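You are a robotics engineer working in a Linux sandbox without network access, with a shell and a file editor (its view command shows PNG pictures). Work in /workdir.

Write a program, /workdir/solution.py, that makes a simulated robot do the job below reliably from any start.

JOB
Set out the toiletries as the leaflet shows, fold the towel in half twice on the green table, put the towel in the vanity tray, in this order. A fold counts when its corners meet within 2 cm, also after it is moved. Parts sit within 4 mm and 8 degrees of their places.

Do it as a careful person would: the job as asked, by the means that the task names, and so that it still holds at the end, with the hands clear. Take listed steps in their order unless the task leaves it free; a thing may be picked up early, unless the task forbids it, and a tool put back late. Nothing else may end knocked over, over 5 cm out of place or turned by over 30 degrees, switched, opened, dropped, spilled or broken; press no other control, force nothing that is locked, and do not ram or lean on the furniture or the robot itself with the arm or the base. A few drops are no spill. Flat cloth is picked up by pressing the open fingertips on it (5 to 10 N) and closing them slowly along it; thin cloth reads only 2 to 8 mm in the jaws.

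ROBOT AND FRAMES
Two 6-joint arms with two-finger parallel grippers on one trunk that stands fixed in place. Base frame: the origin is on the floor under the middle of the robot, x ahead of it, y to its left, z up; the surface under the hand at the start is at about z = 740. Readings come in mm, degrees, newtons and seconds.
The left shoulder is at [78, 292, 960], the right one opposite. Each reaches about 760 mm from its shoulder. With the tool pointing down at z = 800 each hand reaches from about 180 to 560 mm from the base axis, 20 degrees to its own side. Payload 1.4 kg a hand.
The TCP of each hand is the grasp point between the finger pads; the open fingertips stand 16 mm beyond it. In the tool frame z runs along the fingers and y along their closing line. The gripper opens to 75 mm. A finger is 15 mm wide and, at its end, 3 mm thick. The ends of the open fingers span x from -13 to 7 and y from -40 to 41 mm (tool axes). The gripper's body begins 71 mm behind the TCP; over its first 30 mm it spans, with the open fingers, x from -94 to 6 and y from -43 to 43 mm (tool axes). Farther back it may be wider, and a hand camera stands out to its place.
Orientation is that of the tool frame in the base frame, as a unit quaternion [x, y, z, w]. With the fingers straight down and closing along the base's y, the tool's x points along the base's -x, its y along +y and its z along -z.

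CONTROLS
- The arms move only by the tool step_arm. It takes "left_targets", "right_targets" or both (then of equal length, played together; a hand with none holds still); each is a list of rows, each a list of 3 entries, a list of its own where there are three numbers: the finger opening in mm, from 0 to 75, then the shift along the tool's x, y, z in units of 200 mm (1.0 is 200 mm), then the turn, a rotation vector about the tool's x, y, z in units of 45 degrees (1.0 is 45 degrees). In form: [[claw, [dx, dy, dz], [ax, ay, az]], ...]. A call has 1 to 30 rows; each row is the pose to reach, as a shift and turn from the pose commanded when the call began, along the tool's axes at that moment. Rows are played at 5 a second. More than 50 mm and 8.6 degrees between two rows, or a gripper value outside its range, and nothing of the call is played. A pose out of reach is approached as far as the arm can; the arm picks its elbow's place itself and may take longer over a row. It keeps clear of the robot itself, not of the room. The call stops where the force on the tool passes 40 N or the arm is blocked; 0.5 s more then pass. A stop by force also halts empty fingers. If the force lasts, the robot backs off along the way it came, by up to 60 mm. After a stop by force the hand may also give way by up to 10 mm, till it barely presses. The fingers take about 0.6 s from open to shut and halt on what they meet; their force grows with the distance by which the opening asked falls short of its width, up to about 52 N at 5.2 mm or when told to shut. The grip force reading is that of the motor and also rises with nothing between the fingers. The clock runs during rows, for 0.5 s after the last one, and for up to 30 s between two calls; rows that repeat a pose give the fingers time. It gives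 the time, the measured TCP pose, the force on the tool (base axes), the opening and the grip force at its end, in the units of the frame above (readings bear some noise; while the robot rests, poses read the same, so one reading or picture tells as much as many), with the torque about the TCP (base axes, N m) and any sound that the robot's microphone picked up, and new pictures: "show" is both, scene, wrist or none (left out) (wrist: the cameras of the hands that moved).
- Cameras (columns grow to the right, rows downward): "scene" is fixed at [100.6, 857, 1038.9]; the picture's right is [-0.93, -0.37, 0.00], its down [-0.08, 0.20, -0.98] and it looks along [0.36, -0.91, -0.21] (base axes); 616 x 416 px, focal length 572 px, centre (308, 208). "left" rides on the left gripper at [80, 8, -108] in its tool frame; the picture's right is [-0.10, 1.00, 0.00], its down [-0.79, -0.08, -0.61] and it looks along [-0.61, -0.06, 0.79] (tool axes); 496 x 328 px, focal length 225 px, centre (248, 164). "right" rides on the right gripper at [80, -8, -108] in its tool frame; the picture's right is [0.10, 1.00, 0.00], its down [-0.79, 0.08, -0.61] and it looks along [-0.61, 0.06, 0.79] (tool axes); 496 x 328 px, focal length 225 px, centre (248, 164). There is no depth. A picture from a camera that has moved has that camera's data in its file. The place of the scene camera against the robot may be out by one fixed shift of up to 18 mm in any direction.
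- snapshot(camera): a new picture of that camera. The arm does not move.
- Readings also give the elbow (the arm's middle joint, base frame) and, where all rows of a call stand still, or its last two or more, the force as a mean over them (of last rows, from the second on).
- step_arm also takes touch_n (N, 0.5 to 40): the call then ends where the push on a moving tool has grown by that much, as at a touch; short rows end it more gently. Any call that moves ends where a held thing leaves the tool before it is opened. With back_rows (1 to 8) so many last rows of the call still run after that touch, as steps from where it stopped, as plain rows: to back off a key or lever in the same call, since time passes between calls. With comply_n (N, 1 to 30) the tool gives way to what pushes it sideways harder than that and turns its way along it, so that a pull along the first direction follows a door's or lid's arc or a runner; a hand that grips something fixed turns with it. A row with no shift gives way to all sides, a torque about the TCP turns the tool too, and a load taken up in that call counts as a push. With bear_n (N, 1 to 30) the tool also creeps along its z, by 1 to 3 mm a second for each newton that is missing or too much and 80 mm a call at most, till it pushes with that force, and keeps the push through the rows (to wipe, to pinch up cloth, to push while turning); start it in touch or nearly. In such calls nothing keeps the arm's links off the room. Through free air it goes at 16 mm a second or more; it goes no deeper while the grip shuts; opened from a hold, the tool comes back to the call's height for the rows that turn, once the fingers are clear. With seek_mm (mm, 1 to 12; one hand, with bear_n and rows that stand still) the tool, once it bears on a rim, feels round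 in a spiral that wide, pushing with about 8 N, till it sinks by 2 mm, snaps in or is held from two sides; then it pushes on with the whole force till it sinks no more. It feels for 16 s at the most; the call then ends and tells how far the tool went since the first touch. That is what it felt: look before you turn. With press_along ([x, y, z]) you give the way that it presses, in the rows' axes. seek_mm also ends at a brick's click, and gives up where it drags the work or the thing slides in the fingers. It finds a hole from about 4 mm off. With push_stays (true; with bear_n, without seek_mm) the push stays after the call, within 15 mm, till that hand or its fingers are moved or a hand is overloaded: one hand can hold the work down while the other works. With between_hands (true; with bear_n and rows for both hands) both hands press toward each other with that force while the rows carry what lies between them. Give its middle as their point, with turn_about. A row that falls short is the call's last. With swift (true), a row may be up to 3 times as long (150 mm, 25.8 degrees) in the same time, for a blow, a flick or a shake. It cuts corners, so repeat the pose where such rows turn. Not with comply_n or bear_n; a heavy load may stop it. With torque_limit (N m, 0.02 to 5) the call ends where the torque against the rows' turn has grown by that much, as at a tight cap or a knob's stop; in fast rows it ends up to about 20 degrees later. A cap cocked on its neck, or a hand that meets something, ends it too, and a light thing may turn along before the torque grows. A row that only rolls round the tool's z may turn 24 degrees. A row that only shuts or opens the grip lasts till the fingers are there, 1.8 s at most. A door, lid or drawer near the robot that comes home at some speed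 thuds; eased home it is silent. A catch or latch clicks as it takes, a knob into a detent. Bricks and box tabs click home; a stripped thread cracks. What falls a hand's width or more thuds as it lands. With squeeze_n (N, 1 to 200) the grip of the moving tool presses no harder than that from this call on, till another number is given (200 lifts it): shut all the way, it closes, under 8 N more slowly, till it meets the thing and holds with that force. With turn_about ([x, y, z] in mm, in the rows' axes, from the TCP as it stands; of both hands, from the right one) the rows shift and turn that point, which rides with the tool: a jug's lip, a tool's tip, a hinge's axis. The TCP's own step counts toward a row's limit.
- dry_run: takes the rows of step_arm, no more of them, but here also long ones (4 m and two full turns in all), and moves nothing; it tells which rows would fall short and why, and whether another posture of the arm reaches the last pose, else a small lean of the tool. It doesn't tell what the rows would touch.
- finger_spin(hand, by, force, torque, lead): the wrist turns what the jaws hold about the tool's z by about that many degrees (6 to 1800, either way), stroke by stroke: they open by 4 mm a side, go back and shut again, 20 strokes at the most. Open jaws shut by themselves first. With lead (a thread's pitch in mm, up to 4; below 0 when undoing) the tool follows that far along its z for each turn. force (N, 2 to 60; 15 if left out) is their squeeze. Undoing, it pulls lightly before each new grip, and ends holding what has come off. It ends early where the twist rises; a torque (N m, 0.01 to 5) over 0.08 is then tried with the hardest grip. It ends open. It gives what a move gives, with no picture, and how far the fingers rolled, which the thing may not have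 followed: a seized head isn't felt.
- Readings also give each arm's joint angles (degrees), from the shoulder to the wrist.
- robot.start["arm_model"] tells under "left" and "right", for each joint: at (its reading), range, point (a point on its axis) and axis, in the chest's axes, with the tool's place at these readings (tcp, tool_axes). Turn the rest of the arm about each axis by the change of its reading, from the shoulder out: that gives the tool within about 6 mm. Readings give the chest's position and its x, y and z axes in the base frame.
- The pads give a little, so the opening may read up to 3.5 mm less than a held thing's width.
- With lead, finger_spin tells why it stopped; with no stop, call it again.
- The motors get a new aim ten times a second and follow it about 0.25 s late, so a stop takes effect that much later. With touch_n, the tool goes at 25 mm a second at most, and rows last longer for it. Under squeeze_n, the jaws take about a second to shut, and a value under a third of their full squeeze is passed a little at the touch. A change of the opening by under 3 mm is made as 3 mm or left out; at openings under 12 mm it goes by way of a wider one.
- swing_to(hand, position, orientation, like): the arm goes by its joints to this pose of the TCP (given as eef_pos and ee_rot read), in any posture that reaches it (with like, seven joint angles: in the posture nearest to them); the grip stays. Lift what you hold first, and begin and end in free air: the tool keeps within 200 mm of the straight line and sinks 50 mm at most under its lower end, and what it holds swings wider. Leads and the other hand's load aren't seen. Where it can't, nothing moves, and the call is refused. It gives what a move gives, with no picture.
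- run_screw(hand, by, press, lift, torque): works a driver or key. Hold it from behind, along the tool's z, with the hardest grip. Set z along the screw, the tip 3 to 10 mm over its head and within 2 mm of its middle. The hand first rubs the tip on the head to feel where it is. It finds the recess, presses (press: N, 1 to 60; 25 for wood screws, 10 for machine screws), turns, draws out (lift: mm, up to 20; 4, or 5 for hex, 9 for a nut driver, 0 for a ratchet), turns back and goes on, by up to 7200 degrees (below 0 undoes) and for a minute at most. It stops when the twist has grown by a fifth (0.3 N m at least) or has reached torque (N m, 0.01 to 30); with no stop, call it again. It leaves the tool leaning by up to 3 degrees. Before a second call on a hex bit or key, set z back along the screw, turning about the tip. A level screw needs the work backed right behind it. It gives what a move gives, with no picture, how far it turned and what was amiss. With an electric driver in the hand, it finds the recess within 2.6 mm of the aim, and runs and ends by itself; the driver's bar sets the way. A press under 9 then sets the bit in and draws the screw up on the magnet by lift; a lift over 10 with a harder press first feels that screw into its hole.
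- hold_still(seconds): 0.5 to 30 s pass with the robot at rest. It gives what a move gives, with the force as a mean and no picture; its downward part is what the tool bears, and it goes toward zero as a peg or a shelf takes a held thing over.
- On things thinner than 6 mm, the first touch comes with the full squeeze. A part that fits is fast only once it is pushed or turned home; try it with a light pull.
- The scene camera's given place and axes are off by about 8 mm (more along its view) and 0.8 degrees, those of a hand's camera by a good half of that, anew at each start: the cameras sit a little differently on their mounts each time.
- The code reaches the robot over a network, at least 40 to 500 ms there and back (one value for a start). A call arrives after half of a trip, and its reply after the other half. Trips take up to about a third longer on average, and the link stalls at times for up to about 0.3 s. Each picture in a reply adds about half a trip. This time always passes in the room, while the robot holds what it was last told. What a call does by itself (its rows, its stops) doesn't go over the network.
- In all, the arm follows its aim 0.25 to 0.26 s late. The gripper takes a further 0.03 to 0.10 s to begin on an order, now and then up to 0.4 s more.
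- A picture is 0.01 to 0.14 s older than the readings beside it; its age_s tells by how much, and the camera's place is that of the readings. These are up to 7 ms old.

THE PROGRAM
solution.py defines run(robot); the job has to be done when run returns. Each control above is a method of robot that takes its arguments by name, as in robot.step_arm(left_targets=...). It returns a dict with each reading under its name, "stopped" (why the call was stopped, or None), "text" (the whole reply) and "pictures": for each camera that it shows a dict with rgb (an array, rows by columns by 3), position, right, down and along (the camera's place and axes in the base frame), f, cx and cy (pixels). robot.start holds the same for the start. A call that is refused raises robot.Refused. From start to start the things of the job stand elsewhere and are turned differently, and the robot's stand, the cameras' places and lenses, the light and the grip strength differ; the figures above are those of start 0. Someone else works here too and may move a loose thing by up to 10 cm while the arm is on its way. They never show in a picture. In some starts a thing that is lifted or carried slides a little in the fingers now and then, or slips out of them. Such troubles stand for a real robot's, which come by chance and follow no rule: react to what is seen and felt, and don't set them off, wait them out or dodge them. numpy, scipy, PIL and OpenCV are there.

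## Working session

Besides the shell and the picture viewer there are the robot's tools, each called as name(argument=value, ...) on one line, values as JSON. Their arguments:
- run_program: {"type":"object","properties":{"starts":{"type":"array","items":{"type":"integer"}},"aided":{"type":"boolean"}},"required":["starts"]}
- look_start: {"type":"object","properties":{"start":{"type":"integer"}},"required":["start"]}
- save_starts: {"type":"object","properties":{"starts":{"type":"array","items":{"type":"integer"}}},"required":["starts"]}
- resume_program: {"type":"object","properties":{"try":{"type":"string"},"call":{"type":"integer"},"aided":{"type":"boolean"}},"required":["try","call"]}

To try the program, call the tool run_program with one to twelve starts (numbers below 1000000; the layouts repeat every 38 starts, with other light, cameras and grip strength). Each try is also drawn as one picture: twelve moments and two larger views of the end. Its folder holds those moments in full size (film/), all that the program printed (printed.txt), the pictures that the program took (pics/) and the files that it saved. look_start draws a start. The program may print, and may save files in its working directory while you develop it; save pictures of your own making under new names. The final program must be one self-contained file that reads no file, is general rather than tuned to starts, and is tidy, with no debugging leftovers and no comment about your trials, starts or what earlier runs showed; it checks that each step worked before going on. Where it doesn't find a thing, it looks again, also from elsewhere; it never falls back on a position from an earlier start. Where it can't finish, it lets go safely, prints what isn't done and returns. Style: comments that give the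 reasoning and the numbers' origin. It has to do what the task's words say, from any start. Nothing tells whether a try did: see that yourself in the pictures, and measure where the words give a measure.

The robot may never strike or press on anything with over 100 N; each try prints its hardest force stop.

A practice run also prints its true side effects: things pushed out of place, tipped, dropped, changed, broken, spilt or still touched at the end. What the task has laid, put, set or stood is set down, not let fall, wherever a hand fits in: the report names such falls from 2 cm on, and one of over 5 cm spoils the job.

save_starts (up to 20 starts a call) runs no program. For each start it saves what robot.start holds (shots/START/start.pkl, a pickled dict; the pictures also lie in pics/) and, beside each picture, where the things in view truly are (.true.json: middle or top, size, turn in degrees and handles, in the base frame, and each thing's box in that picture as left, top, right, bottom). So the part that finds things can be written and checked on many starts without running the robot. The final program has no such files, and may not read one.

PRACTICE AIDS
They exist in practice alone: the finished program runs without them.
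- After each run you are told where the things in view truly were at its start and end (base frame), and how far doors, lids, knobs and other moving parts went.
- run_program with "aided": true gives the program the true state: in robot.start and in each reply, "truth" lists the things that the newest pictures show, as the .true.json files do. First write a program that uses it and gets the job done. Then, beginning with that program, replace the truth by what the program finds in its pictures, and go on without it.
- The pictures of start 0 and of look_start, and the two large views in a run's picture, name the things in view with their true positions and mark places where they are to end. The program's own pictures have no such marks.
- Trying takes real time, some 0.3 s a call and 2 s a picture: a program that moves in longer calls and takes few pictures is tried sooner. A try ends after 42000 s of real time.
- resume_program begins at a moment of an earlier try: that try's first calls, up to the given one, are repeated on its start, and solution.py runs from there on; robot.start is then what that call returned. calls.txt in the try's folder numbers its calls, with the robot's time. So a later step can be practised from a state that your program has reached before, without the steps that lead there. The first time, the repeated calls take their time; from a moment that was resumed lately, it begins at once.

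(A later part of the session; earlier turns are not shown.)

```bash
cd /workdir && grep stair runs/018_start36/notes.txt; for s in 1 36 3 4; do echo == $s; grep -v stair runs/018_start$s/notes.txt | sed 's/  */ /g'; done
```

```text
[54] stair 1 0.16 0.06 -0.02 0.03 -0.11 -0.16 -0.24 -0.29 -0.33 -0.18 -0.31 -0.41 -0.17 -0.39 -0.10 -0.25 -0.30 -0.32 -0.30 -0.33 -0.27 0.05 0.26 0.23 0.23 0.24 0.22 0.06 0.20 0.15 0.32 0.16 0.29 0.40 0.40 0.40 0.50 0.41 0.38 0.50 0.50 0.37 0.38 0.24 0.34 0.23 0.33 0.29 0.37
[54] stair 2 -0.69 -0.15 0.55 -1.13 -1.40 -1.13 -0.06 0.23 -0.46 -0.38 -0.54 -1.30 -1.76 -0.69 -1.30 -0.99 -2.26 -2.96 -2.88 -2.19 -2.06 -3.49 -1.82 -0.17 -0.08 0.46 0.10 0.03 0.63 -0.24 0.06 0.38 0.50 -0.32 0.44 0.76 0.98 1.01 1.61 1.76 1.84 1.67 1.71 0.62 -0.46 -0.30 1.18 1.22 0.92
[54] stair 3 2.42 0.79 -1.80 2.16 2.35 0.54 -1.41 -2.42 2.35 0.87 0.22 3.88 4.40 4.28 3.95 4.56 6.00 5.79 4.97 3.86 3.92 4.57 3.27 -1.71 -1.61 -1.68 0.77 1.07 -1.50 1.73 0.42 -2.16 -1.02 1.29 -2.92 -2.07 -0.74 -1.13 -2.73 -3.29 -2.80 -2.06 -2.04 -0.10 2.43 -1.16 -1.14 -3.31 -0.40
[54] stair 4 -1.40 -0.51 0.61 -1.09 -1.45 -0.34 0.50 1.19 -1.07 -0.53 -0.26 -1.70 -2.19 -1.20 -1.64 -1.84 -3.18 -3.50 -2.83 -2.04 -1.85 -3.31 -1.99 0.60 0.71 0.73 -0.22 -0.23 0.62 -0.94 -0.05 0.96 0.51 -0.85 1.39 0.95 0.28 0.28 1.10 1.42 1.52 0.97 0.97 -0.07 -1.24 0.34 0.29 1.61 0.03
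[54] stair 5 -0.23 -0.36 -0.46 -0.30 -0.41 -0.43 -0.36 -0.37 -0.48 -0.22 -0.44 -0.37 -0.48 -0.40 -0.12 -0.33 -0.44 -0.46 -0.59 -0.71 -0.42 -0.20 -0.11 -0.08 0.05 0.17 0.20 0.22 0.33 0.35 0.48 0.09 0.31 0.33 0.46 0.36 0.38 0.40 0.44 0.66 0.68 0.69 0.61 0.22 0.35 0.38 0.40 0.51 0.44
[54] stair 6 -0.30 -0.32 -0.25 -0.16 -0.28 -0.20 -0.12 -0.24 -0.37 -0.08 -0.20 -0.32 -0.34 -0.46 -0.08 -0.30 -0.43 -0.04 -0.16 -0.28 -0.00 0.02 0.14 0.06 0.08 0.10 0.21 0.23 0.16 0.18 0.29 0.12 0.34 0.36 0.47 0.30 0.42 0.44 0.25 0.37 0.49 0.62 0.34 0.26 0.38 0.50 0.21 0.34 0.45
== 1
[70] descent 12 [[ -1.5 -1.3 -13.1 -1.1 -2.4 -12.9 -0.9 1.5 -7.8] [ -0.1 1.8 -4.6 -0.1 1.8 -4.8 -0.7 0.5 -6.2] [ -1.3 1.7 -11.1 -1.4 1.7 -11.4 2.9 -0.9 2.2] [ -1.4 -0.7 -9.7 0.4 -0.7 -6. 0.1 -0. -1.8]]
[86] descent 25 [[ 1. -0.2 -1. 0.9 -0.2 -1.1 0.5 0.4 -2.6] [ -0.1 -1.5 -6.3 -0. -1.5 -6.4 -0.3 1.1 -5.6] [ -2. -1.1 -12. -2.1 -0.9 -12.2 -1.2 0.2 -8.1] [ -2. 1.3 -12.2 -2. 1.3 -12.3 2.6 1.4 5.8]]
[102] descent 50 [[ 1.9 0.6 5.6 1.9 0.6 5.6 0. 0.9 -3.5] [ 1.7 -2.6 -3.4 1.6 -2.6 -3.7 -0.6 0.4 -8.4] [-1.2 0.1 -8.3 -1.2 0.1 -8.3 2.6 1. 6.3] [-0.2 -0.5 -6.1 -0.2 -0.5 -6.2 0.8 -0.6 -3. ]]
[109] dither a [[ -1.4 1.4 -4.1] [ -1.9 0.8 -8.3] [ 1.2 1. 2.2] [ 0.9 0.3 -1.3] [ -0.1 0.1 -4.1] [ -0.9 -1.4 -1.8] [ -1.2 1.1 -10.4]]
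[123] dither b [[ 1.8 -1. 6.8] [ 2. 0.1 -1.4] [ 0.2 -1.8 -0.7] [ 1.1 -0.3 0.7] [-0. 1.2 -6.8] [-3.3 1.1 -9.6] [-2.3 0.9 -1.3]]
[130] dither c [[-0.6 -0.2 -5.6] [-0.7 -0.1 -4.4] [ 0.6 1.1 -5.2] [-0.2 -0. 0.1] [-0.7 -0.8 -7. ] [ 0.5 -0.2 -3.3] [ 1.6 0.3 -1.2]]
[130] real 190.52 cpu 0.80
== 36
[70] descent 12 [[ 5.9 0.5 -3.1 5.9 0.5 -3.2 -0.4 -0.8 -8.1] [ 8.1 0. 4.7 8.1 0. 4.7 -3. -0.3 -6.8] [ 3. 0.3 -4.4 2.9 0.4 -5.2 2.8 -0.4 4.4] [ 5.9 -0. -1.9 5.9 -0. -1.9 2.9 -0.2 0.5]]
[86] descent 25 [[ 1.2 0.1 -7.9 1.2 0.1 -7.9 11. 1. 13.6] [ 7.3 -0.2 2.9 7.3 -0.2 2.9 -5.4 -1. -6.6] [-2.3 -0.7 -3.9 -2. -0.8 -3.7 3.3 -0.6 -5.2] [ 4. 0.6 -2. 4. 0.6 -2. -3.3 -0.9 -5.4]]
[102] descent 50 [[ 3.7 0.2 -6. 4.5 0.2 -4.9 3.6 0.6 5.6] [ 8.1 1.1 2.1 8.2 1.1 0.8 -4.7 -0.6 -9. ] [ -4.4 -0.2 -10.2 -4.5 -0.2 -10.2 9.2 1. 9.8] [ 2.5 -0.1 -2.2 2.5 -0.1 -2.3 7.9 0.5 4.2]]
[109] dither a [[ 4.1 0.5 -0.9] [ 1. -0.1 -5.2] [ 2.5 -0. -1.6] [ 4.9 0. 2. ] [ 1.4 -0.1 1.8] [ 2.3 -0.8 7.2] [ 1.3 -0.2 -5.4]]
[123] dither b [[ -1.7 -2.1 -12.2] [ 3.1 -0.1 -0.7] [ -0.5 -0. -10. ] [ 5.1 -0.5 0.2] [ 5.1 -0.6 4.7] [ 4.7 0.2 5.6] [ 3.9 -1.1 -4.7]]
[130] dither c [[ 1.1 -0.6 -5.7] [ 4.6 -0.2 1.6] [ 1.4 -1. -6. ] [ 3.7 -0.5 2.4] [ 4.7 -0.4 2.6] [ 3. 0.5 0.5] [ 0.1 -0.6 -7.2]]
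[130] real 170.65 cpu 1.05
== 3
[70] descent 12 [[-0.4 -0.5 2. -0.4 -0.5 1.8 3.9 1.1 1.5] [ 6.2 2.2 1.3 6.2 2.2 1.3 -5.3 -0.2 -3. ] [-5.6 -0. -0.4 -6.6 -0.1 -3. 3.9 0.5 0.5] [ 5.7 0.5 0.8 5.7 0.5 0.9 -6.1 0.5 -4.4]]
[86] descent 25 [[-0.8 0.4 -4.4 -0.6 0.4 -4.7 -0.1 -0.2 0.5] [ 3.9 0.6 0.2 3.9 0.6 0.2 -3.3 -0.1 -0.9] [-0.4 -0.1 3.4 -0.4 -0.1 3.4 3.9 0.9 2.4] [ 6.6 0.9 3. 6.9 1. 3.1 -2.6 -0.5 0.6]]
[102] descent 50 [[-0.5 0.1 3.5 -0.6 0.1 3.5 3.6 1.1 1.2] [ 6.2 0.7 1.2 6.2 0.9 1. -2.6 0.6 0.3] [ 7.2 1.2 3. 7.3 1. 3. -2.9 0.2 -0.1] [-1.5 -0.1 0.4 -1.4 -0. 0.5 5.1 1.2 2.6]]
[109] dither a [[ 1.3 0.5 -1.8] [ 0.3 0.2 -3.6] [ 0.4 0.2 -3.1] [ 1.9 -0.2 1. ] [ 0.7 -0.2 -2.8] [ 1. 0.2 3.2] [-0.4 -0.5 -3.4]]
[123] dither b [[ 1.4 -0.7 1.7] [ 0.3 -0.2 -2.1] [ 1.1 -0.2 -0.1] [ 3.5 1. 3.2] [ 2.4 0.2 -0.2] [-0.4 -0.6 -0.6] [ 1.7 0.2 -1.3]]
[130] dither c [[ 3.7 -0.2 1.4] [ 0.6 0.3 3.4] [-0.1 0.8 0.6] [ 1.3 0.3 -2.2] [ 2. -0.5 -0.7] [ 1.5 0.3 -1.8] [ 1.3 0.1 3.2]]
[130] real 165.60 cpu 0.99
== 4
[70] descent 12 [[ 0.7 0.8 -2.1 0.6 0.8 -2.1 1.4 0. 0.8] [-0.1 -0.1 -1. -0.2 -0.1 -1.1 0.8 0.3 0.2] [-0.3 0.9 -2.9 -0.3 0.7 -3. 0.7 0.3 -0.4] [-0.1 0. -2.7 -0.2 0. -2.7 0.2 0.4 -1.9]]
[86] descent 25 [[ 0.1 0.2 -2.7 0.4 0.2 -2.7 0.8 -0. -1.2] [ 0.6 -0.1 -2. 0.6 -0.1 -2.1 1.1 -0.4 -1. ] [ 0.1 -0.6 -2.1 0.1 -0.6 -2. 0.6 0.1 -1.2] [ 0.3 -0.2 -2.3 0.3 -0.2 -2.3 0.1 -0.1 -3.5]]
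[102] descent 50 [[ 0.2 -0. -2.4 0. -0.1 -2.3 -0.6 -0.5 -2.1] [ 0.9 -0.3 -2.2 0.9 -0.3 -2.2 0.6 1. -2.5] [ 0.2 -0.2 -1.9 0.1 -0.2 -1.9 0.5 -0.2 -1.9] [ 1.4 -0.6 -2. 1.4 -0.7 -2. 0.6 -0.1 -1.5]]
[109] dither a [[-0.1 0.4 -1. ] [ 1.4 -0. -1. ] [-0.5 -0. -0.4] [-0.6 0.5 -0.8] [ 1.1 -0.1 -1.2] [-0.1 -1. 0. ] [ 0.7 0.1 -0.1]]
[123] dither b [[ 1.6 0.8 1.1] [-0.1 -0.4 0.8] [-0.2 -0. 0.7] [ 1.1 -0.5 0.7] [ 2.4 0.2 0.9] [ 3.1 0.3 1.6] [ 1.9 0.3 -0.3]]
[130] dither c [[ 0.4 -0.3 -0.2] [ 1.7 -0.1 0.2] [ 0.4 -0.5 0.9] [ 0.4 -0.6 -0.9] [ 1.1 -0.6 -0.3] [-0.2 0.3 -0. ] [ 2.1 -1.2 -2.3]]
[130] real 159.41 cpu 0.53
```

```bash
cd /workdir && wc -l src/*.py && cat src/00_head.py src/10_arm.py
```

```text
   90 src/00_head.py
  277 src/10_arm.py
   86 src/20_view.py
  280 src/30_tray.py
  137 src/40_room.py
  149 src/50_items.py
  208 src/55_setout.py
  192 src/60_towel.py
  132 src/dev.py
 1551 total
"""Set out the toiletries, fold the towel twice and lay it in the vanity tray.

Lengths are in mm and angles in degrees, in the base frame unless said otherwise.
"""
import cv2
import numpy as np
from scipy import ndimage
from scipy.spatial.transform import Rotation

TABLE_Z = 740.0
UP = np.array([0.0, 0.0, 1.0])
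OPEN = 75.0
TIP = 16.0  # the fingertips stand this far beyond the TCP


class Failure(Exception):
    """A step did not work."""


class Slipped(Failure):
    """The hand has lost what it held."""


# ---------------------------------------------------------------- geometry

def turn(degrees):
    """Rotation matrices for rotation vectors."""
    return Rotation.from_rotvec(np.radians(degrees)).as_matrix()


def turn_of(matrix):
    """Rotation vectors for rotation matrices."""
    return np.degrees(Rotation.from_matrix(matrix).as_rotvec())


def tool(yaw, pitch=0.0, roll=0.0):
    """Tool axes. With no pitch the fingers point down and the camera looks
    toward `yaw`; pitch swings the fingertips out that way."""
    angles = np.stack(np.broadcast_arrays(yaw, -np.asarray(pitch), roll), -1)
    return Rotation.from_euler("ZYX", angles, degrees=True).as_matrix() @ np.diag([-1.0, 1.0, -1.0])


def align(a, b):
    """The smallest rotation that turns the unit vector a into b."""
    axis = np.cross(a, b)
    return turn(unit(axis) * np.degrees(np.arctan2(norm(axis), np.dot(a, b))))


def heading(yaw):
    """Level unit vectors."""
    yaw = np.radians(yaw)
    return np.stack([np.cos(yaw), np.sin(yaw), 0 * yaw], -1)


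def bearing(v):
    return np.degrees(np.arctan2(v[..., 1], v[..., 0]))


def wrap(angle, period=360.0):
    return (angle + period / 2) % period - period / 2


def norm(v):
    return np.linalg.norm(v, axis=-1)


def unit(v):
    return v / (norm(v)[..., None] + 1e-9)


def at(xy, z):
    """The given points, moved to height z."""
    xy = np.asarray(xy, float)[..., :2]
    return np.concatenate([xy, np.broadcast_to(z, xy.shape[:-1])[..., None]], -1)


def grid(*axes):
    return np.stack(np.meshgrid(*axes, indexing="ij"), -1)


def between(rows, places):
    """Rows read off at fractional places."""
    return np.stack([np.interp(places, np.arange(len(rows)), column) for column in np.transpose(rows)], -1)


def apply(R, v):
    """R @ v for stacks of matrices and vectors."""
    return np.einsum("...ij,...j->...i", R, v)


# ---------------------------------------------------------------- the arms

# A joint trails its command by this much, as friction holds it against its soft drive.
DRAG = np.array([0.28, 0.7, 0.65, 0.65, 0.42, 0.38])
# The drives' stiffness, N mm per degree.
STIFFNESS = np.array([1300.0, 1300.0, 1300.0, 250.0, 250.0, 250.0])
# Half the play between motor and link. Gravity takes it up in the three pitch joints.
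PLAY = np.array([0.12, 0.0, 0.0, 0.0, 0.08, 0.0])
# Hand drawn in before its own shoulder, fingers down, high over the table.
PARKED = np.array([0.0, 2.0, 98.0, 80.0, 90.0, 0.0])
# The corners of the open fingertips that stand highest in a hand picture (tool axes).
TIP_MARKS = np.array([[7.0, -39.25, 14.0], [7.0, 39.25, 14.0]])


class Arm:
    """Kinematics of one arm, as read and as calibrated, and its present state."""

    def __init__(self, name, start):
        model, picture = start["arm_model"][name], start["pictures"][name]
        chest, axes = np.array(start["chest position"]), np.array(start["chest axes"])
        self.name = name
        self.joints = [i for i, axis in enumerate(model["axis"]) if np.any(axis)]
        self.q0 = np.array(model["at"])[self.joints]
        self.low, self.high = np.array(model["range"])[self.joints].T
        self.points = np.array(model["point"])[self.joints] @ axes + chest
        self.axes = unit(np.array(model["axis"])[self.joints] @ axes)
        self.p0 = np.array(model["tcp"]) @ axes + chest
        self.R0 = turn(turn_of((np.array(model["tool_axes"]) @ axes).T))
        self.eye = self.R0.T @ (picture["position"] - self.p0)
        self.eye_axes = self.R0.T @ camera_axes(picture)
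        self.base = self.points[0]
        # Joint offsets (6), shift of the whole arm (3), the camera's turn (3) and shift (3) on its mount.
        self.errors = np.zeros(15)
        self.q = self.q0.copy()
        self.command = self.q0.copy()
        self.slack = np.zeros(6)
        self.gap = self.opening = OPEN  # as asked and as read
        self.force = np.zeros(3)
        self.white = table_colour(picture["rgb"])

    def chain(self, q):
        """TCP, tool axes, joint points and joint axes for rows of joint angles."""
        q = np.atleast_2d(q)
        R, t, points, axes = np.tile(np.eye(3), (len(q), 1, 1)), 0.0, [], []
        for i in range(6):
            points.append(R @ self.points[i] + t)
            axes.append(R @ self.axes[i])
            R = R @ turn(np.outer(q[:, i] - self.q0[i], self.axes[i]))
            t = points[i] - R @ self.points[i]
        return R @ self.p0 + t, R @ self.R0, np.stack(points, 1), np.stack(axes, 1)

    def jacobian(self, q):
        """Shift of the TCP and turn of the tool per degree of each joint."""
        p, _, points, axes = self.chain(q)
        return np.concatenate([np.radians(np.cross(axes, p[:, None] - points)), axes], 2).transpose(0, 2, 1)

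    def lean(self, q):
        """What to add to the commands for each newton that the hand is to press down."""
        return -np.degrees(self.jacobian(q)[:, 2]) / STIFFNESS

    def pose(self, q=None):
        """Where the hand truly is at these motor angles (by default, now)."""
        q = self.q + self.slack if q is None else q
        links = q + self.errors[:6]
        links[..., 1] += 0.25 * np.sin(np.radians(q[..., 1]))  # the arm bends as it leans out
        p, R = self.chain(links)[:2]
        p = p + self.errors[6:9]
        return (p, R) if q.ndim > 1 else (p[0], R[0])

    def mount(self):
        """The camera's true place and axes in the tool frame."""
        return self.eye + self.errors[12:], turn(self.errors[9:12]) @ self.eye_axes

    def camera(self, p, R):
        eye, axes = self.mount()
        return p + R @ eye, R @ axes

    def solve(self, p, R, seed=None, margin=2.0):
        """Motor angles that truly bring the hand to the poses, and whether they do."""
        single = np.ndim(p) == 1 and np.ndim(R) == 2
        n = max(len(np.atleast_2d(p)), R.size // 9)
        p, R = np.broadcast_to(p, (n, 3)), np.broadcast_to(R, (n, 3, 3))
        if seed is None:
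            seed = np.tile([0.0, 25.0, 80.0, 50.0, 90.0, 0.0], (n, 1))
            azimuth = bearing(p + R @ [-44.0, 0.0, -167.0] - self.base)  # of the wrist's middle
            seed[:, 0] = self.axes[0, 2] * azimuth
            seed[:, 5] = self.axes[0, 2] * wrap(azimuth + 90 - bearing(R[:, :, 1]))
        q, miss = self.converge(np.broadcast_to(seed, (n, 6)), p, R, 3.0, margin)
        reached = miss < 0.5
        if not reached.all():  # then the place matters more than the tilt
            q[~reached] = self.converge(q[~reached], p[~reached], R[~reached], 0.3, margin)[0]
        return (q[0], reached[0]) if single else (q, reached)

    def converge(self, q, p, R, mm_per_degree, margin):
        """Damped Newton steps within the joints' ranges. Returns the angles and what they miss by."""
        weight = np.repeat([1, mm_per_degree], 3)
        low, high = self.low + margin, self.high - margin
        low[2] = 20 + margin  # the elbow is straight at 14 degrees
        for _ in range(14):
            now_p, now_R = self.pose(q)
            miss = np.c_[p - now_p, turn_of(R @ now_R.transpose(0, 2, 1))] * weight
            if np.abs(miss).max() < 0.01:
                break
            J = self.jacobian(q + self.errors[:6]) * weight[:, None]
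            for _ in range(2):  # the second time without the joints that push against their stops
                Jt = J.transpose(0, 2, 1)
                step = np.linalg.solve(Jt @ J + 0.02 * np.eye(6), Jt @ miss[..., None])[..., 0]
                J = J * ~(((q <= low) & (step < 0)) | ((q >= high) & (step > 0)))[:, None]
            q = np.clip(q + step / np.maximum(1, np.abs(step).max(1, keepdims=True) / 25), low, high)
        return np.array(q), norm(miss)

    def read(self, reply):
        """Take over a reply. Joints are read to 0.1 degrees, a millimetre at the
        hand; the finer reading of the TCP sharpens them."""
        q = np.array(reply[self.name + "_joint angles"])[self.joints]
        J = self.jacobian(q)[0, :3]
        miss = reply[self.name + "_eef_pos"] - self.chain(q)[0][0]
        self.follow(q + np.linalg.solve(J.T @ J + 10 * np.eye(6), J.T @ miss))
        self.opening = reply[self.name + "_finger_gap"]
        self.force = np.array(reply[self.name + "_wrist_force"])

    def follow(self, q):
        self.slack = np.clip(self.slack - (q - self.q), -PLAY, PLAY)
        self.q = q


def hand_balls(gap):
    """Balls (x, y, z, radius in tool axes) that fill out the fingers, the gripper and its camera."""
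    finger = [(0, 2, 10, 6), (0, 4, -5, 7), (-14, 4, -5, 7), (-3, 7, -24, 11), (-26, 7, -24, 11),
              (-8, 11, -50, 16), (-40, 10, -52, 16), (-78, 8, -62, 16)]
    balls = [(x, side * (gap / 2 + y), z, r) for x, y, z, r in finger for side in (-1, 1)]
    balls += [(x, y, -84, 22) for x in (-16, -44, -74) for y in (-24, 24)]
    balls += [(-44, 0, -130, 38), (-44, 0, -185, 38), (-100, 0, -185, 48),
              (10, 0, -120, 10), (35, 0, -120, 10), (60, 0, -120, 10), (88, 0, -118, 22)]
    return np.array(balls, float)


class Body:
    """Moves the arms and takes their pictures."""

    def __init__(self, robot):
        self.robot = robot
        self.left, self.right = self.arms = [Arm(name, robot.start) for name in ("left", "right")]

    def call(self, control, **arguments):
        reply = getattr(self.robot, control)(**arguments)
        for arm in self.arms:
            arm.read(reply)
        return reply

    def anchor(self, arm):
        """Rows count from the commanded pose, which no reading gives. Command the present pose
        outright, so that it is known from here on."""
        p, R = self.chain_pose(arm)
        like = np.zeros(7)
        like[arm.joints] = arm.command = arm.q.copy()
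        try:
            self.call("swing_to", hand=arm.name, position=p.tolist(),
                      orientation=Rotation.from_matrix(R).as_quat().tolist(), like=like.tolist())
        except self.robot.Refused as refusal:  #dbg
            note("anchor refused", refusal)  #dbg
        except self.robot.Refused:
            pass  # the reading is then the best guess

    @staticmethod
    def chain_pose(arm):
        p, R = arm.chain(arm.q)[:2]
        return p[0], R[0]

    def play(self, tracks, **options):
        """Send rows of commanded joint angles and openings, {arm: (angles, gaps)}."""
        tracks = split_long_rows(tracks)
        for first in range(0, max(len(angles) for angles, _ in tracks.values()), 30):
            targets = {}
            for arm, (angles, gaps) in tracks.items():
                angles, gaps = angles[first:first + 30], gaps[first:first + 30]
                p, R = arm.chain(np.r_[[arm.command], angles])[:2]
                shifts, turns = (p[1:] - p[0]) @ R[0] / 200, turn_of(R[0].T @ R[1:]) / 45
                targets[arm.name + "_targets"] = [[float(np.clip(g, 0, OPEN)), s.tolist(), t.tolist()]
                                                  for g, s, t in zip(gaps, shifts, turns)]
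            reply = self.call("step_arm", **targets, **options)
            for arm, (angles, _) in tracks.items():
                arm.command, arm.gap = angles[:first + 30][-1], targets[arm.name + "_targets"][-1][0]
            if reply["stopped"]:
                note("STOPPED", reply["stopped"])  #dbg
                for arm in tracks:
                    self.anchor(arm)
                raise (Slipped if "left the tool" in reply["stopped"] else Failure)(reply["stopped"])

    def track(self, tracks, press=0.0, **options):
        """Lead the joints along rows of angles, commanding each ahead by its drag."""
        commands = {}
        for arm, (angles, gaps) in tracks.items():
            lead, leads = np.clip(arm.command - arm.q, -DRAG, DRAG), []
            for q in angles:
                lead = np.clip(lead + 12 * (q - arm.q), -DRAG, DRAG)
                leads.append(lead)
                arm.follow(q)
            commands[arm] = (angles + leads + press * arm.lean(angles), gaps)
        self.play(commands, **options)

    def move_all(self, paths, speed=150.0, **options):
        """Move hands together in straight lines through {arm: [(p, R) or (p, R, gap), ...]}."""
        knots, spans = {}, 1e-3
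        for arm, path in paths.items():
            p, R = (np.array([now] + [knot[i] for knot in path]) for i, now in enumerate(arm.pose()))
            gaps = [arm.gap]
            for knot in path:
                gaps.append(knot[2] if len(knot) > 2 else gaps[-1])
            turns = turn_of(R[1:] @ R[:-1].transpose(0, 2, 1))
            knots[arm] = p, R, turns, gaps
            spans = np.maximum(spans, np.maximum(norm(np.diff(p, axis=0)) / speed, norm(turns) / 30))
        share = timing(spans)
        leg = np.minimum(share.astype(int), len(spans) - 1)
        part = (share - leg)[:, None]
        tracks = {}
        for arm, (p, R, turns, gaps) in knots.items():
            angles, reached = arm.solve(p[leg] + part * (p[leg + 1] - p[leg]), turn(part * turns[leg]) @ R[leg], arm.q)
            if norm(arm.pose(angles)[0] - p[leg] - part * (p[leg + 1] - p[leg])).max() > 2: note("unreached rows", arm.name, int((~reached).sum()), len(reached), p[-1])  #dbg
            tracks[arm] = angles, np.interp(share, np.arange(len(gaps)), gaps)
        self.track(tracks, **options)

    def move(self, arm, *path, **options):
        self.move_all({arm: path}, **options)

    def swing(self, goals, speed=190.0):
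        """Move by the joints to {arm: angles}, or through rows of them. That stays in reach all the way."""
        stops, spans = {arm: np.vstack([arm.q, q]) for arm, q in goals.items()}, 1e-3
        for arm, q in stops.items():
            p, R = arm.pose(between(q, np.linspace(0, len(q) - 1, 10 * len(q) - 9)))
            steps = np.maximum(norm(np.diff(p, axis=0)) / speed, norm(turn_of(R[1:] @ R[:-1].transpose(0, 2, 1))) / 32)
            spans = np.maximum(spans, 10 * steps.reshape(-1, 10).max(1))
        self.track({arm: (between(q, timing(spans)), arm.gap) for arm, q in stops.items()})

    def settle(self, arm, p, R, within=(0.7, 0.7, 1.5), tries=4):
        """Nudge the joints until the readings put the hand at the pose."""
        goal = arm.solve(p, R, arm.q)[0]
        for _ in range(tries):
            if norm((arm.pose()[0] - p) / within) < 1:
                break
            miss, lead = goal - arm.q - arm.slack, arm.command - arm.q
            way = np.sign(miss)
            # A joint that is already being pulled the right way needs only that much more.
            pull = way * np.maximum(way * lead, 0.85 * DRAG)
            command = np.where(np.abs(miss) > 0.04, goal + way * PLAY + pull, arm.q + 0.8 * lead)
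            self.play({arm: (command[None], arm.gap)})

    def grip(self, arm, gap, rows=1, press=0.0, **options):
        """Work the fingers, over that many rows, with the arm at rest or first made to press down (N)."""
        gaps = np.r_[[arm.gap] * (2 if press else 0), np.linspace(arm.gap, gap, rows + 1)[1:]]
        leans = np.outer(np.linspace(0.7, 1, len(gaps)), press * arm.lean(arm.q))
        self.play({arm: (arm.command + leans, gaps)}, **options)

    def look(self, arm):
        return View(arm, self.robot.snapshot(camera=arm.name)["pictures"][arm.name])


def split_long_rows(tracks):
    """Put in rows wherever a step would come near the limit of 50 mm and 8.6 degrees."""
    rows, parts = {}, 1
    for arm, (angles, gaps) in tracks.items():
        rows[arm] = np.c_[np.r_[[arm.command], angles], np.r_[arm.gap, np.broadcast_to(gaps, len(angles))]]
        p, R = arm.chain(rows[arm][:, :6])[:2]
        sizes = np.maximum(norm(np.diff(p, axis=0)) / 48, norm(turn_of(R[1:] @ R[:-1].transpose(0, 2, 1))) / 7.6)
        parts = np.maximum(parts, np.ceil(sizes).astype(int))
    for arm, r in rows.items():
        rows[arm] = np.concatenate([np.linspace(a, b, n + 1)[1:] for a, b, n in zip(r, r[1:], parts)])
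    return {arm: (r[:, :6], r[:, 6]) for arm, r in rows.items()}


def timing(spans):
    """How far along legs of these durations (s) each row is, easing in and out over two rows."""
    ends = np.r_[0, np.cumsum(spans)]
    steps = np.convolve(np.ones(int(np.ceil(5 * ends[-1]))), [1, 2, 1])
    return np.interp(np.cumsum(steps) / steps.sum() * ends[-1], ends, np.arange(len(ends)))
```

```bash
cd /workdir && cat src/20_view.py src/30_tray.py
```

```text
# ---------------------------------------------------------------- pictures

def camera_axes(picture):
    return turn(turn_of(np.c_[picture["right"], picture["down"], picture["along"]]))


def log_colour(rgb):
    """log(red / green) and log(blue / green): these hardly change in a shadow."""
    logs = np.log(cv2.GaussianBlur(rgb.astype(np.float32), (0, 0), 0.8) + 3)
    return logs[..., 0] - logs[..., 1], logs[..., 2] - logs[..., 1]


def table_colour(rgb):
    """The table's colour in one camera. All colours are measured against it,
    which takes out the cast of that camera and of the light."""
    red, blue = log_colour(rgb)
    green = (red + blue < -0.18) & (red < 0.04) & (red > -0.4) & (blue > -0.45) & (rgb[..., 1] > 45)
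    return np.array([np.median(red[green]), np.median(blue[green])]) if green.any() else np.array([-0.19, -0.17])


class View:
    """One hand picture with the calibrated pose of its camera."""

    def __init__(self, arm, picture):
        self.arm, self.opening = arm, arm.opening
        self.f, self.middle = picture["f"], np.array([picture["cx"], picture["cy"]]) - 0.5
        self.size = np.array(picture["rgb"].shape[1::-1])
        self.rgb = picture["rgb"] * np.exp([-arm.white[0], 0, -arm.white[1]]).astype(np.float32)
        self.light = self.rgb.mean(2)
        self.red, self.blue = log_colour(self.rgb)
        # The picture's own pose is given more finely than the joint readings.
        R = camera_axes(picture) @ arm.eye_axes.T
        read_p, read_R = arm.chain(arm.q)[:2]
        miss = np.r_[picture["position"] - R @ arm.eye - read_p[0], turn_of(R @ read_R[0].T)]
        self.q = arm.q + np.linalg.solve(arm.jacobian(arm.q)[0], miss) + arm.slack
        self.place()

    def place(self):
        """Work out the camera's pose and what its own hand hides, by the present calibration."""
        self.eye, self.axes = self.arm.camera(*self.arm.pose(self.q))
        finger = np.array([(7, 0, 15), (7, 3, 15), (-6, 0, 16), (6, 24, -60), (6, 28, -72), (6, 19, -45),
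                           (6, 0, -72), (-94, 0, -58), (-94, 24, -72)], float)
        parts = [(finger + [0, self.opening / 2, 0]) * [1, side, 1] for side in (-1, 1)]
        parts.append(grid([-94.0, 6.0], [-45.0, 45.0], [-100.0, -63.0]).reshape(-1, 3))
        hand = np.zeros(self.light.shape, np.uint8)
        for part in parts:
            cv2.fillConvexPoly(hand, cv2.convexHull(np.rint(self.project(part, *self.arm.mount())).astype(np.int32)), 1)
        self.free = cv2.dilate(hand, np.ones((5, 5), np.uint8)) == 0

    def project(self, points, eye=None, axes=None):
        local = (points - self.eye) @ self.axes if eye is None else (points - eye) @ axes
        return local[..., :2] / np.maximum(local[..., 2:], 1) * self.f + self.middle

    def rays(self, pixels):
        return at((pixels - self.middle) / self.f, 1.0) @ self.axes.T

    def hit(self, pixels, z):
        """Where the pixels' rays meet the level z."""
        rays = self.rays(pixels)
        return self.eye + rays * ((z - self.eye[2]) / np.minimum(rays[..., 2:], -1e-3))

    def sample(self, image, points):
        """What an image of this view shows at points in the room (0 outside the picture)."""
        return pick(image, self.project(points))

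    def table(self):
        return self.free & (self.red < 0.11) & (self.red + self.blue < 0.16) & (self.light > 14)

    def wood(self):
        return self.free & (self.red > 0.37) & (self.blue < -0.08)


def pick(image, pixels):
    columns, rows = np.reshape(pixels, (-1, 2)).T
    return ndimage.map_coordinates(np.asarray(image, np.float32), [rows, columns], order=1).reshape(pixels.shape[:-1])


def strongest(slopes, offsets):
    """For each row of slopes across an edge: where it peaks, to a fraction of a step, and how high."""
    rows, i = np.arange(len(slopes)), slopes[:, 1:-1].argmax(1) + 1
    before, peak, after = slopes[rows, i - 1], slopes[rows, i], slopes[rows, i + 1]
    fraction = np.clip(0.5 * (before - after) / (before - 2 * peak + after - 1e-9), -0.5, 0.5)
    proper = (peak >= np.maximum(before, after)) & (np.minimum(before, after) > 0)
    return offsets[i] + fraction * (offsets[1] - offsets[0]), peak * proper


# ---------------------------------------------------------------- the tray

# The tray's own frame: origin on the floor under its middle, x along the row of wells from the soap's
# toward the bottles', y from that row toward the towel's compartment. Sizes as measured on the tray.
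TRAY_HALF = np.array([138.0, 142.0])
TRAY_TOP = TABLE_Z + 24
TRAY_FLOOR = TABLE_Z + 6
BAY_MIDDLE, BAY_HALF = np.array([0.0, 34.0]), np.array([130.0, 100.0])
WELL_Y = -104.0
ROUND_WELLS = [(110.0, 16.4), (60.0, 16.4), (10.0, 16.4), (-100.0, 24.6)]  # x, radius
SQUARE_WELL_X, SQUARE_WELL_HALF = -40.0, np.array([12.3, 18.3])
BEVEL = 0.7  # rims are rounded, so their dark side shows this much wider


class Tray:
    """Where the tray stands."""

    def __init__(self, x, y, yaw):
        self.origin, self.yaw, self.axes = np.array([x, y, 0.0]), yaw, turn(yaw * UP)

    def to_room(self, points):
        return np.asarray(points) @ self.axes.T + self.origin

    def to_own(self, points):
        return (points - self.origin) @ self.axes

    def ground(self, point):
        """The height on which a thing stands here, wells aside."""
        own = self.to_own(point)[:2]
        if (np.abs(own - BAY_MIDDLE) < BAY_HALF).all():
            return TRAY_FLOOR
        return TRAY_TOP if (np.abs(own) < TRAY_HALF).all() else TABLE_Z


def tray_edges(eye, rough):
    """Points on the tray's edges that show well from `eye` (tray frame), the level direction toward their
    brighter or wooden side, and whether they stand against the table. The light comes from above, so
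    tops are bright and walls dark; a wall seen nearly edge-on blurs two edges and is left out."""
    points, sides, outer = [], [], []

    def add(xy, side, z, shows, outline=False):
        points.append(at(xy, z)[shows])
        sides.append(at(side, 0.0)[shows])
        outer.append(np.full(shows.sum(), outline))

    def facing(xy, normal):
        return ((eye[:2] - xy) * normal).sum(1) / (eye[2] - TRAY_TOP)

    def rectangle(middle, half, count):
        normal = np.repeat([[1, 0], [0, 1], [-1, 0], [0, -1]], count, 0)
        along = np.tile(np.linspace(-1, 1, count + 2)[1:-1], 4)[:, None] * normal[:, ::-1]
        return middle + (normal + along) * half, normal

    xy, out = rectangle(0, TRAY_HALF, 28)
    add(xy, -out, TRAY_TOP, facing(xy, out) < -0.02, True)
    add(xy, -out, TABLE_Z, facing(xy, out) > (-0.02 if rough else 0.3), True)
    if rough:  # from far off, only the outline cannot be mistaken for another edge
        return np.concatenate(points), np.concatenate(sides), np.concatenate(outer)
    add(xy, -out, TRAY_TOP, facing(xy, out) > 0.3)
    for middle, half, count in ((BAY_MIDDLE, BAY_HALF, 24), ([SQUARE_WELL_X, WELL_Y], SQUARE_WELL_HALF, 4)):
        xy, out = rectangle(middle, half + BEVEL, count)
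        add(xy, out, TRAY_TOP, facing(xy, -out) > 0.25)
    out = heading(np.arange(0, 360, 18))[:, :2]
    for x, radius in ROUND_WELLS:
        xy = [x, WELL_Y] + (radius + BEVEL) * out
        add(xy, out, TRAY_TOP, (facing(xy, -out) > 0.25) | (radius < 20))  # the deep wells are dark all round
    return np.concatenate(points), np.concatenate(sides), np.concatenate(outer)


class TrayFit:
    """The camera's pose in the tray's frame, found by laying the tray's edges on those of a picture."""

    def __init__(self, view, tray, reaches=(20, 12, 8, 6, 4, 2.5, 2), trust=0.05):
        self.view = view
        eye, axes = tray.to_own(view.eye), tray.axes.T @ view.axes
        warmth = view.rgb[..., 0] - view.rgb[..., 1]

        def camera(x):  # turns are in fifths of a degree, about a millimetre on the table
            return eye + x[:3], turn(x[3:6] / 5) @ axes

        x = np.zeros(7)
        for reach in reaches:
            points, sides, outer = tray_edges(camera(x)[0], reach > 10)
            pixels = view.project(points, *camera(x))
            along = unit(view.project(points + np.cross(sides, UP), *camera(x)) - pixels)
            across = view.project(points + sides, *camera(x)) - pixels
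            across = unit(across - along * (across * along).sum(1, keepdims=True))
            offsets = np.arange(-reach - 3, reach + 3.1, 0.5)
            lines = pixels[:, None] + offsets[:, None] * across[:, None]
            values = np.where(outer[:, None], pick(warmth, lines), pick(view.light, lines))
            slopes = ndimage.gaussian_filter1d(values, 1.5, axis=1, order=1)[:, 5:-5]
            red, free = pick(view.red, lines), pick(view.free, lines) > 0.9
            beyond = np.where(outer[:, None], red[:, :-10] < 0.17, red[:, :-10] > 0.3)
            found, height = strongest(slopes * (beyond & (red[:, 10:] > 0.3) & free[:, 10:] & free[:, :-10]),
                                      offsets[5:-5])
            seen = height > 0.8
            points, across, inner = points[seen], across[seen], ~outer[seen]
            edge = pixels[seen] + found[seen, None] * across

            def misses(x):  # blur moves a light-to-dark edge toward the dark, by about 0.3 px
                miss = ((view.project(points, *camera(x)) - edge) * across).sum(1) + inner * (x[6] - 0.3)
                return np.r_[miss, trust * x[:6], 3 * x[6]]

            x, J, miss = robust_fit(misses, x, len(points), max(reach / 6, 0.4))
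        self.eye, self.axes = camera(x)
        self.spread = 0.4 ** 2 * np.linalg.inv(J.T @ J)[:6, :6]
        agree = np.abs(miss) < 0.7
        wells = (np.abs(points[:, 1] - WELL_Y) < 28) & (np.abs(points[:, 0]) < 130)
        self.count, self.wells = agree.sum(), (agree & wells).sum()
        self.good = self.count > max(50, 0.7 * len(agree)) and self.wells > max(16, 0.6 * wells.sum())

    def to_room(self, points):
        """Where points of the tray lie as this camera, and so its hand, must reckon them."""
        return self.view.eye + (points - self.eye) @ self.axes @ self.view.axes.T

    def tray(self):
        """Where the tray stands if the view's own pose is right."""
        R = self.view.axes @ self.axes.T
        middle = self.view.hit(self.view.project(TRAY_TOP * UP, self.eye, self.axes), TRAY_TOP)
        return Tray(middle[0], middle[1], bearing(R[:, 0]))


def robust_fit(misses, x, count, scale, rounds=5):
    """Gauss-Newton steps in which the first `count` misses weigh less the farther they exceed `scale`."""
    for _ in range(rounds):
        miss = misses(x)
        weight = np.ones(len(miss))
        weight[:count] = (1 + (miss[:count] / scale) ** 2) ** -0.5
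        J = np.array([misses(x + 0.01 * step) - miss for step in np.eye(len(x))]).T / 0.01 * weight[:, None]
        x = x - np.linalg.lstsq(J, miss * weight, rcond=None)[0]
    return x, J, misses(x)[:count]


def spot_tray(view):
    """The best place for a tray-sized square of wood with green around it, and its score (1 is perfect)."""
    cells = grid(np.arange(100, 950, 8.0), np.arange(-750, 750, 8.0))
    wood, table = (view.sample(image, at(cells, TRAY_TOP - 8)) for image in (view.wood(), view.table()))
    around = at(grid(*[np.arange(-272, 273, 8.0)] * 2), 0.0)
    best = []
    for yaw in range(-45, 45, 5):
        out = np.abs(around @ turn(yaw * UP)).max(2)
        inside, ring = (out < 140).astype(np.float32), ((out > 140) & (out < 190)).astype(np.float32)
        score = (cv2.filter2D(wood, -1, inside - ring, borderType=cv2.BORDER_CONSTANT)
                 + cv2.filter2D(table, -1, 0.5 * ring - inside, borderType=cv2.BORDER_CONSTANT))
        best.append((score.max() / (inside + 0.5 * ring).sum(), *cells.reshape(-1, 2)[score.argmax()], yaw))
    return max(best)


def find_tray(view):
    """Fit the tray with no guess. Its outline is nearly square, so the wells tell which way it faces."""
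    score, x, y, yaw = spot_tray(view)
    if score < 0.2:
        return None
    fit = max((TrayFit(view, Tray(x, y, yaw + quarter)) for quarter in (0, 90, 180, -90)), key=lambda f: f.wells)
    return fit if fit.good else None


# ---------------------------------------------------------------- calibration

# Likely sizes of Arm.errors: the wrist's joints are read worst.
ERROR_SIZES = np.array([0.6, 0.8, 0.8, 3, 3, 3, 10, 6, 6, 0.4, 0.4, 0.4, 5, 5, 5])


def fingertip_pixels(views):
    """The open fingers are the only thing that stays put and dark in all of a hand's pictures."""
    mean = np.mean([view.rgb.max(2) for view in views], 0)
    arm, tips = views[0].arm, []
    for column, row in views[0].project(TIP_MARKS, arm.eye, arm.eye_axes).astype(int):
        window = mean[row - 30:row + 35, column - 35:column + 35]
        dark = cv2.resize(window, None, fx=4, fy=4) < (np.percentile(window, 2) + np.percentile(window, 60)) / 2
        labels = ndimage.label(dark)[0]
        rows, columns = np.nonzero(labels == np.bincount(labels[-1], minlength=2)[1:].argmax() + 1)
        if not len(rows):
            raise Failure("the fingers do not show in the %s camera" % arm.name)
        tips.append([column - 35.5 + (columns[rows < rows.min() + 10].mean() + 0.5) / 4, row - 30.5 + rows.min() / 4])
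    return np.array(tips)


def adjust(tray, fits, tips):
    """Choose the arms' errors and the tray's place that best explain all fits and fingertip pixels."""
    arms = list(dict.fromkeys(fit.view.arm for fit in fits))
    own = {arm: [fit for fit in fits if fit.view.arm is arm] for arm in arms}
    # What the model leaves unexplained: about 0.4 mm and 0.08 degrees a view.
    weights = {arm: np.array([np.linalg.inv(np.linalg.cholesky(fit.spread + 0.4 ** 2 * np.eye(6))) for fit in own[arm]])
               for arm in arms}

    def misses(x):
        place, seen, rest = Tray(*x[:3]), [], []
        for arm, errors in zip(arms, x[3:].reshape(-1, 15)):
            arm.errors = errors
            eyes, axes = arm.camera(*arm.pose(np.array([fit.view.q for fit in own[arm]])))
            turns = turn_of(place.axes.T @ axes @ np.array([fit.axes.T for fit in own[arm]]))
            seen.append(apply(weights[arm], np.c_[place.to_own(eyes) - [fit.eye for fit in own[arm]], 5 * turns]))
            rest.append(errors / ERROR_SIZES)
            if arm in tips:
                rest.append((own[arm][0].view.project(TIP_MARKS, *arm.mount()) - tips[arm]).ravel() / 0.4)
        return np.concatenate([np.concatenate(seen).ravel()] + rest)

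    x = np.concatenate([[*tray.origin[:2], tray.yaw]] + [arm.errors for arm in arms])
    for scale in (30, 3):
        x, _, miss = robust_fit(misses, x, 6 * len(fits), scale, rounds=4)
    if len(tips) == 2: note("adjust", norm(miss.reshape(-1, 6)), x)  #dbg
    for fit in fits:
        fit.view.place()
    return Tray(*x[:3])


def calibration_postures(view, tray, count):
    """Postures of the view's arm that show the tray and between them tell most about the arm's errors."""
    arm = view.arm
    q = np.random.default_rng(0).uniform([-40, -5, 45, 20, 55, -85], [40, 55, 125, 84, 125, 85], (12000, 6))
    q[:, 0] += arm.axes[0, 2] * bearing(tray.origin - arm.base)
    p, R = arm.pose(q)
    balls = hand_balls(OPEN)
    room = p[:, None] + balls[:, :3] @ R.transpose(0, 2, 1)
    own = tray.to_own(room)
    # The room is not mapped yet: stay high, short of the leaflet, near the tray and off the other arm.
    safe = ((room[..., 2] - balls[:, 3] > 885) & (own[..., 0] < 110) & (own[..., 1] - balls[:, 3] > -260)
            & (room[..., 0] > 190) & (room[..., 1] * np.sign(arm.base[1]) > -130)).all(1)
    marks = tray.to_room(at(grid([-120, -40, 40, 120], [-130, -80, 30, 130]).reshape(-1, 2), TRAY_TOP))

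    def pixels(q):
        eyes, axes = arm.camera(*arm.pose(q))
        return view.project(marks, eyes[:, None], axes)

    q = q[safe]
    shown = pick(view.free, pixels(q))
    keep = shown.mean(1) >= min(0.75, np.sort(shown.mean(1))[-60:].min(initial=1))
    q, shown = q[keep], shown[keep]
    errors, before, slopes = arm.errors, pixels(q), []
    for step in np.diag(0.1 * ERROR_SIZES):
        arm.errors = errors + step
        slopes.append((10 * (pixels(q) - before) * shown[..., None]).reshape(len(q), -1))
    arm.errors = errors
    gains = np.einsum("ink,jnk->nij", slopes, slopes)
    known, chosen = np.eye(15), []
    for _ in range(min(count, len(q))):
        worth = np.linalg.slogdet(known + gains)[1]
        worth[chosen] = -np.inf
        chosen.append(worth.argmax())
        known = known + gains[chosen[-1]]
    return sorted(q[chosen], key=lambda angles: angles[5])


def calibrate(body):
    """Find the tray and use it as the gauge for both arms. Returns it and the views taken."""
    views, first = [], None
    for arm in body.arms:
        body.anchor(arm)
    for left, right in ((25, 25), (0, 45), (50, 5), (-25, 20)):
        body.swing({body.left: PARKED + [left, 0, 0, 0, 0, 0], body.right: PARKED + [right, 0, 0, 0, 0, 0]})
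        views += [body.look(arm) for arm in body.arms]
        first = max(filter(None, map(find_tray, views[-2:])), key=lambda fit: fit.wells, default=None)
        if first and first.wells > 35:
            break
    else:
        raise Failure("the vanity tray was not found")
    fits, tips = [first], {}
    tray = adjust(first.tray(), fits, tips)
    for arm in sorted(body.arms, key=lambda arm: arm is not first.view.arm):
        own = [view for view in views if view.arm is arm]
        for q in calibration_postures(own[0], tray, 7):
            body.swing({other: q if other is arm else PARKED for other in body.arms})
            own.append(body.look(arm))
            views.append(own[-1])
            fit = TrayFit(own[-1], tray)
            note("cal view", arm.name, q, fit.count, fit.wells, fit.good)  #dbg
            fit = fit if fit.good else find_tray(own[-1])
            if fit and abs(wrap(fit.tray().yaw - tray.yaw)) < 30:
                fits.append(fit)
                tray = adjust(tray, fits, tips)
        if sum(fit.view.arm is arm for fit in fits) < 3:
            raise Failure("the %s camera could not measure the tray" % arm.name)
        tips[arm] = fingertip_pixels(own)
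        tray = adjust(tray, fits, tips)
    for view in views:
        view.place()
    return tray, views
```

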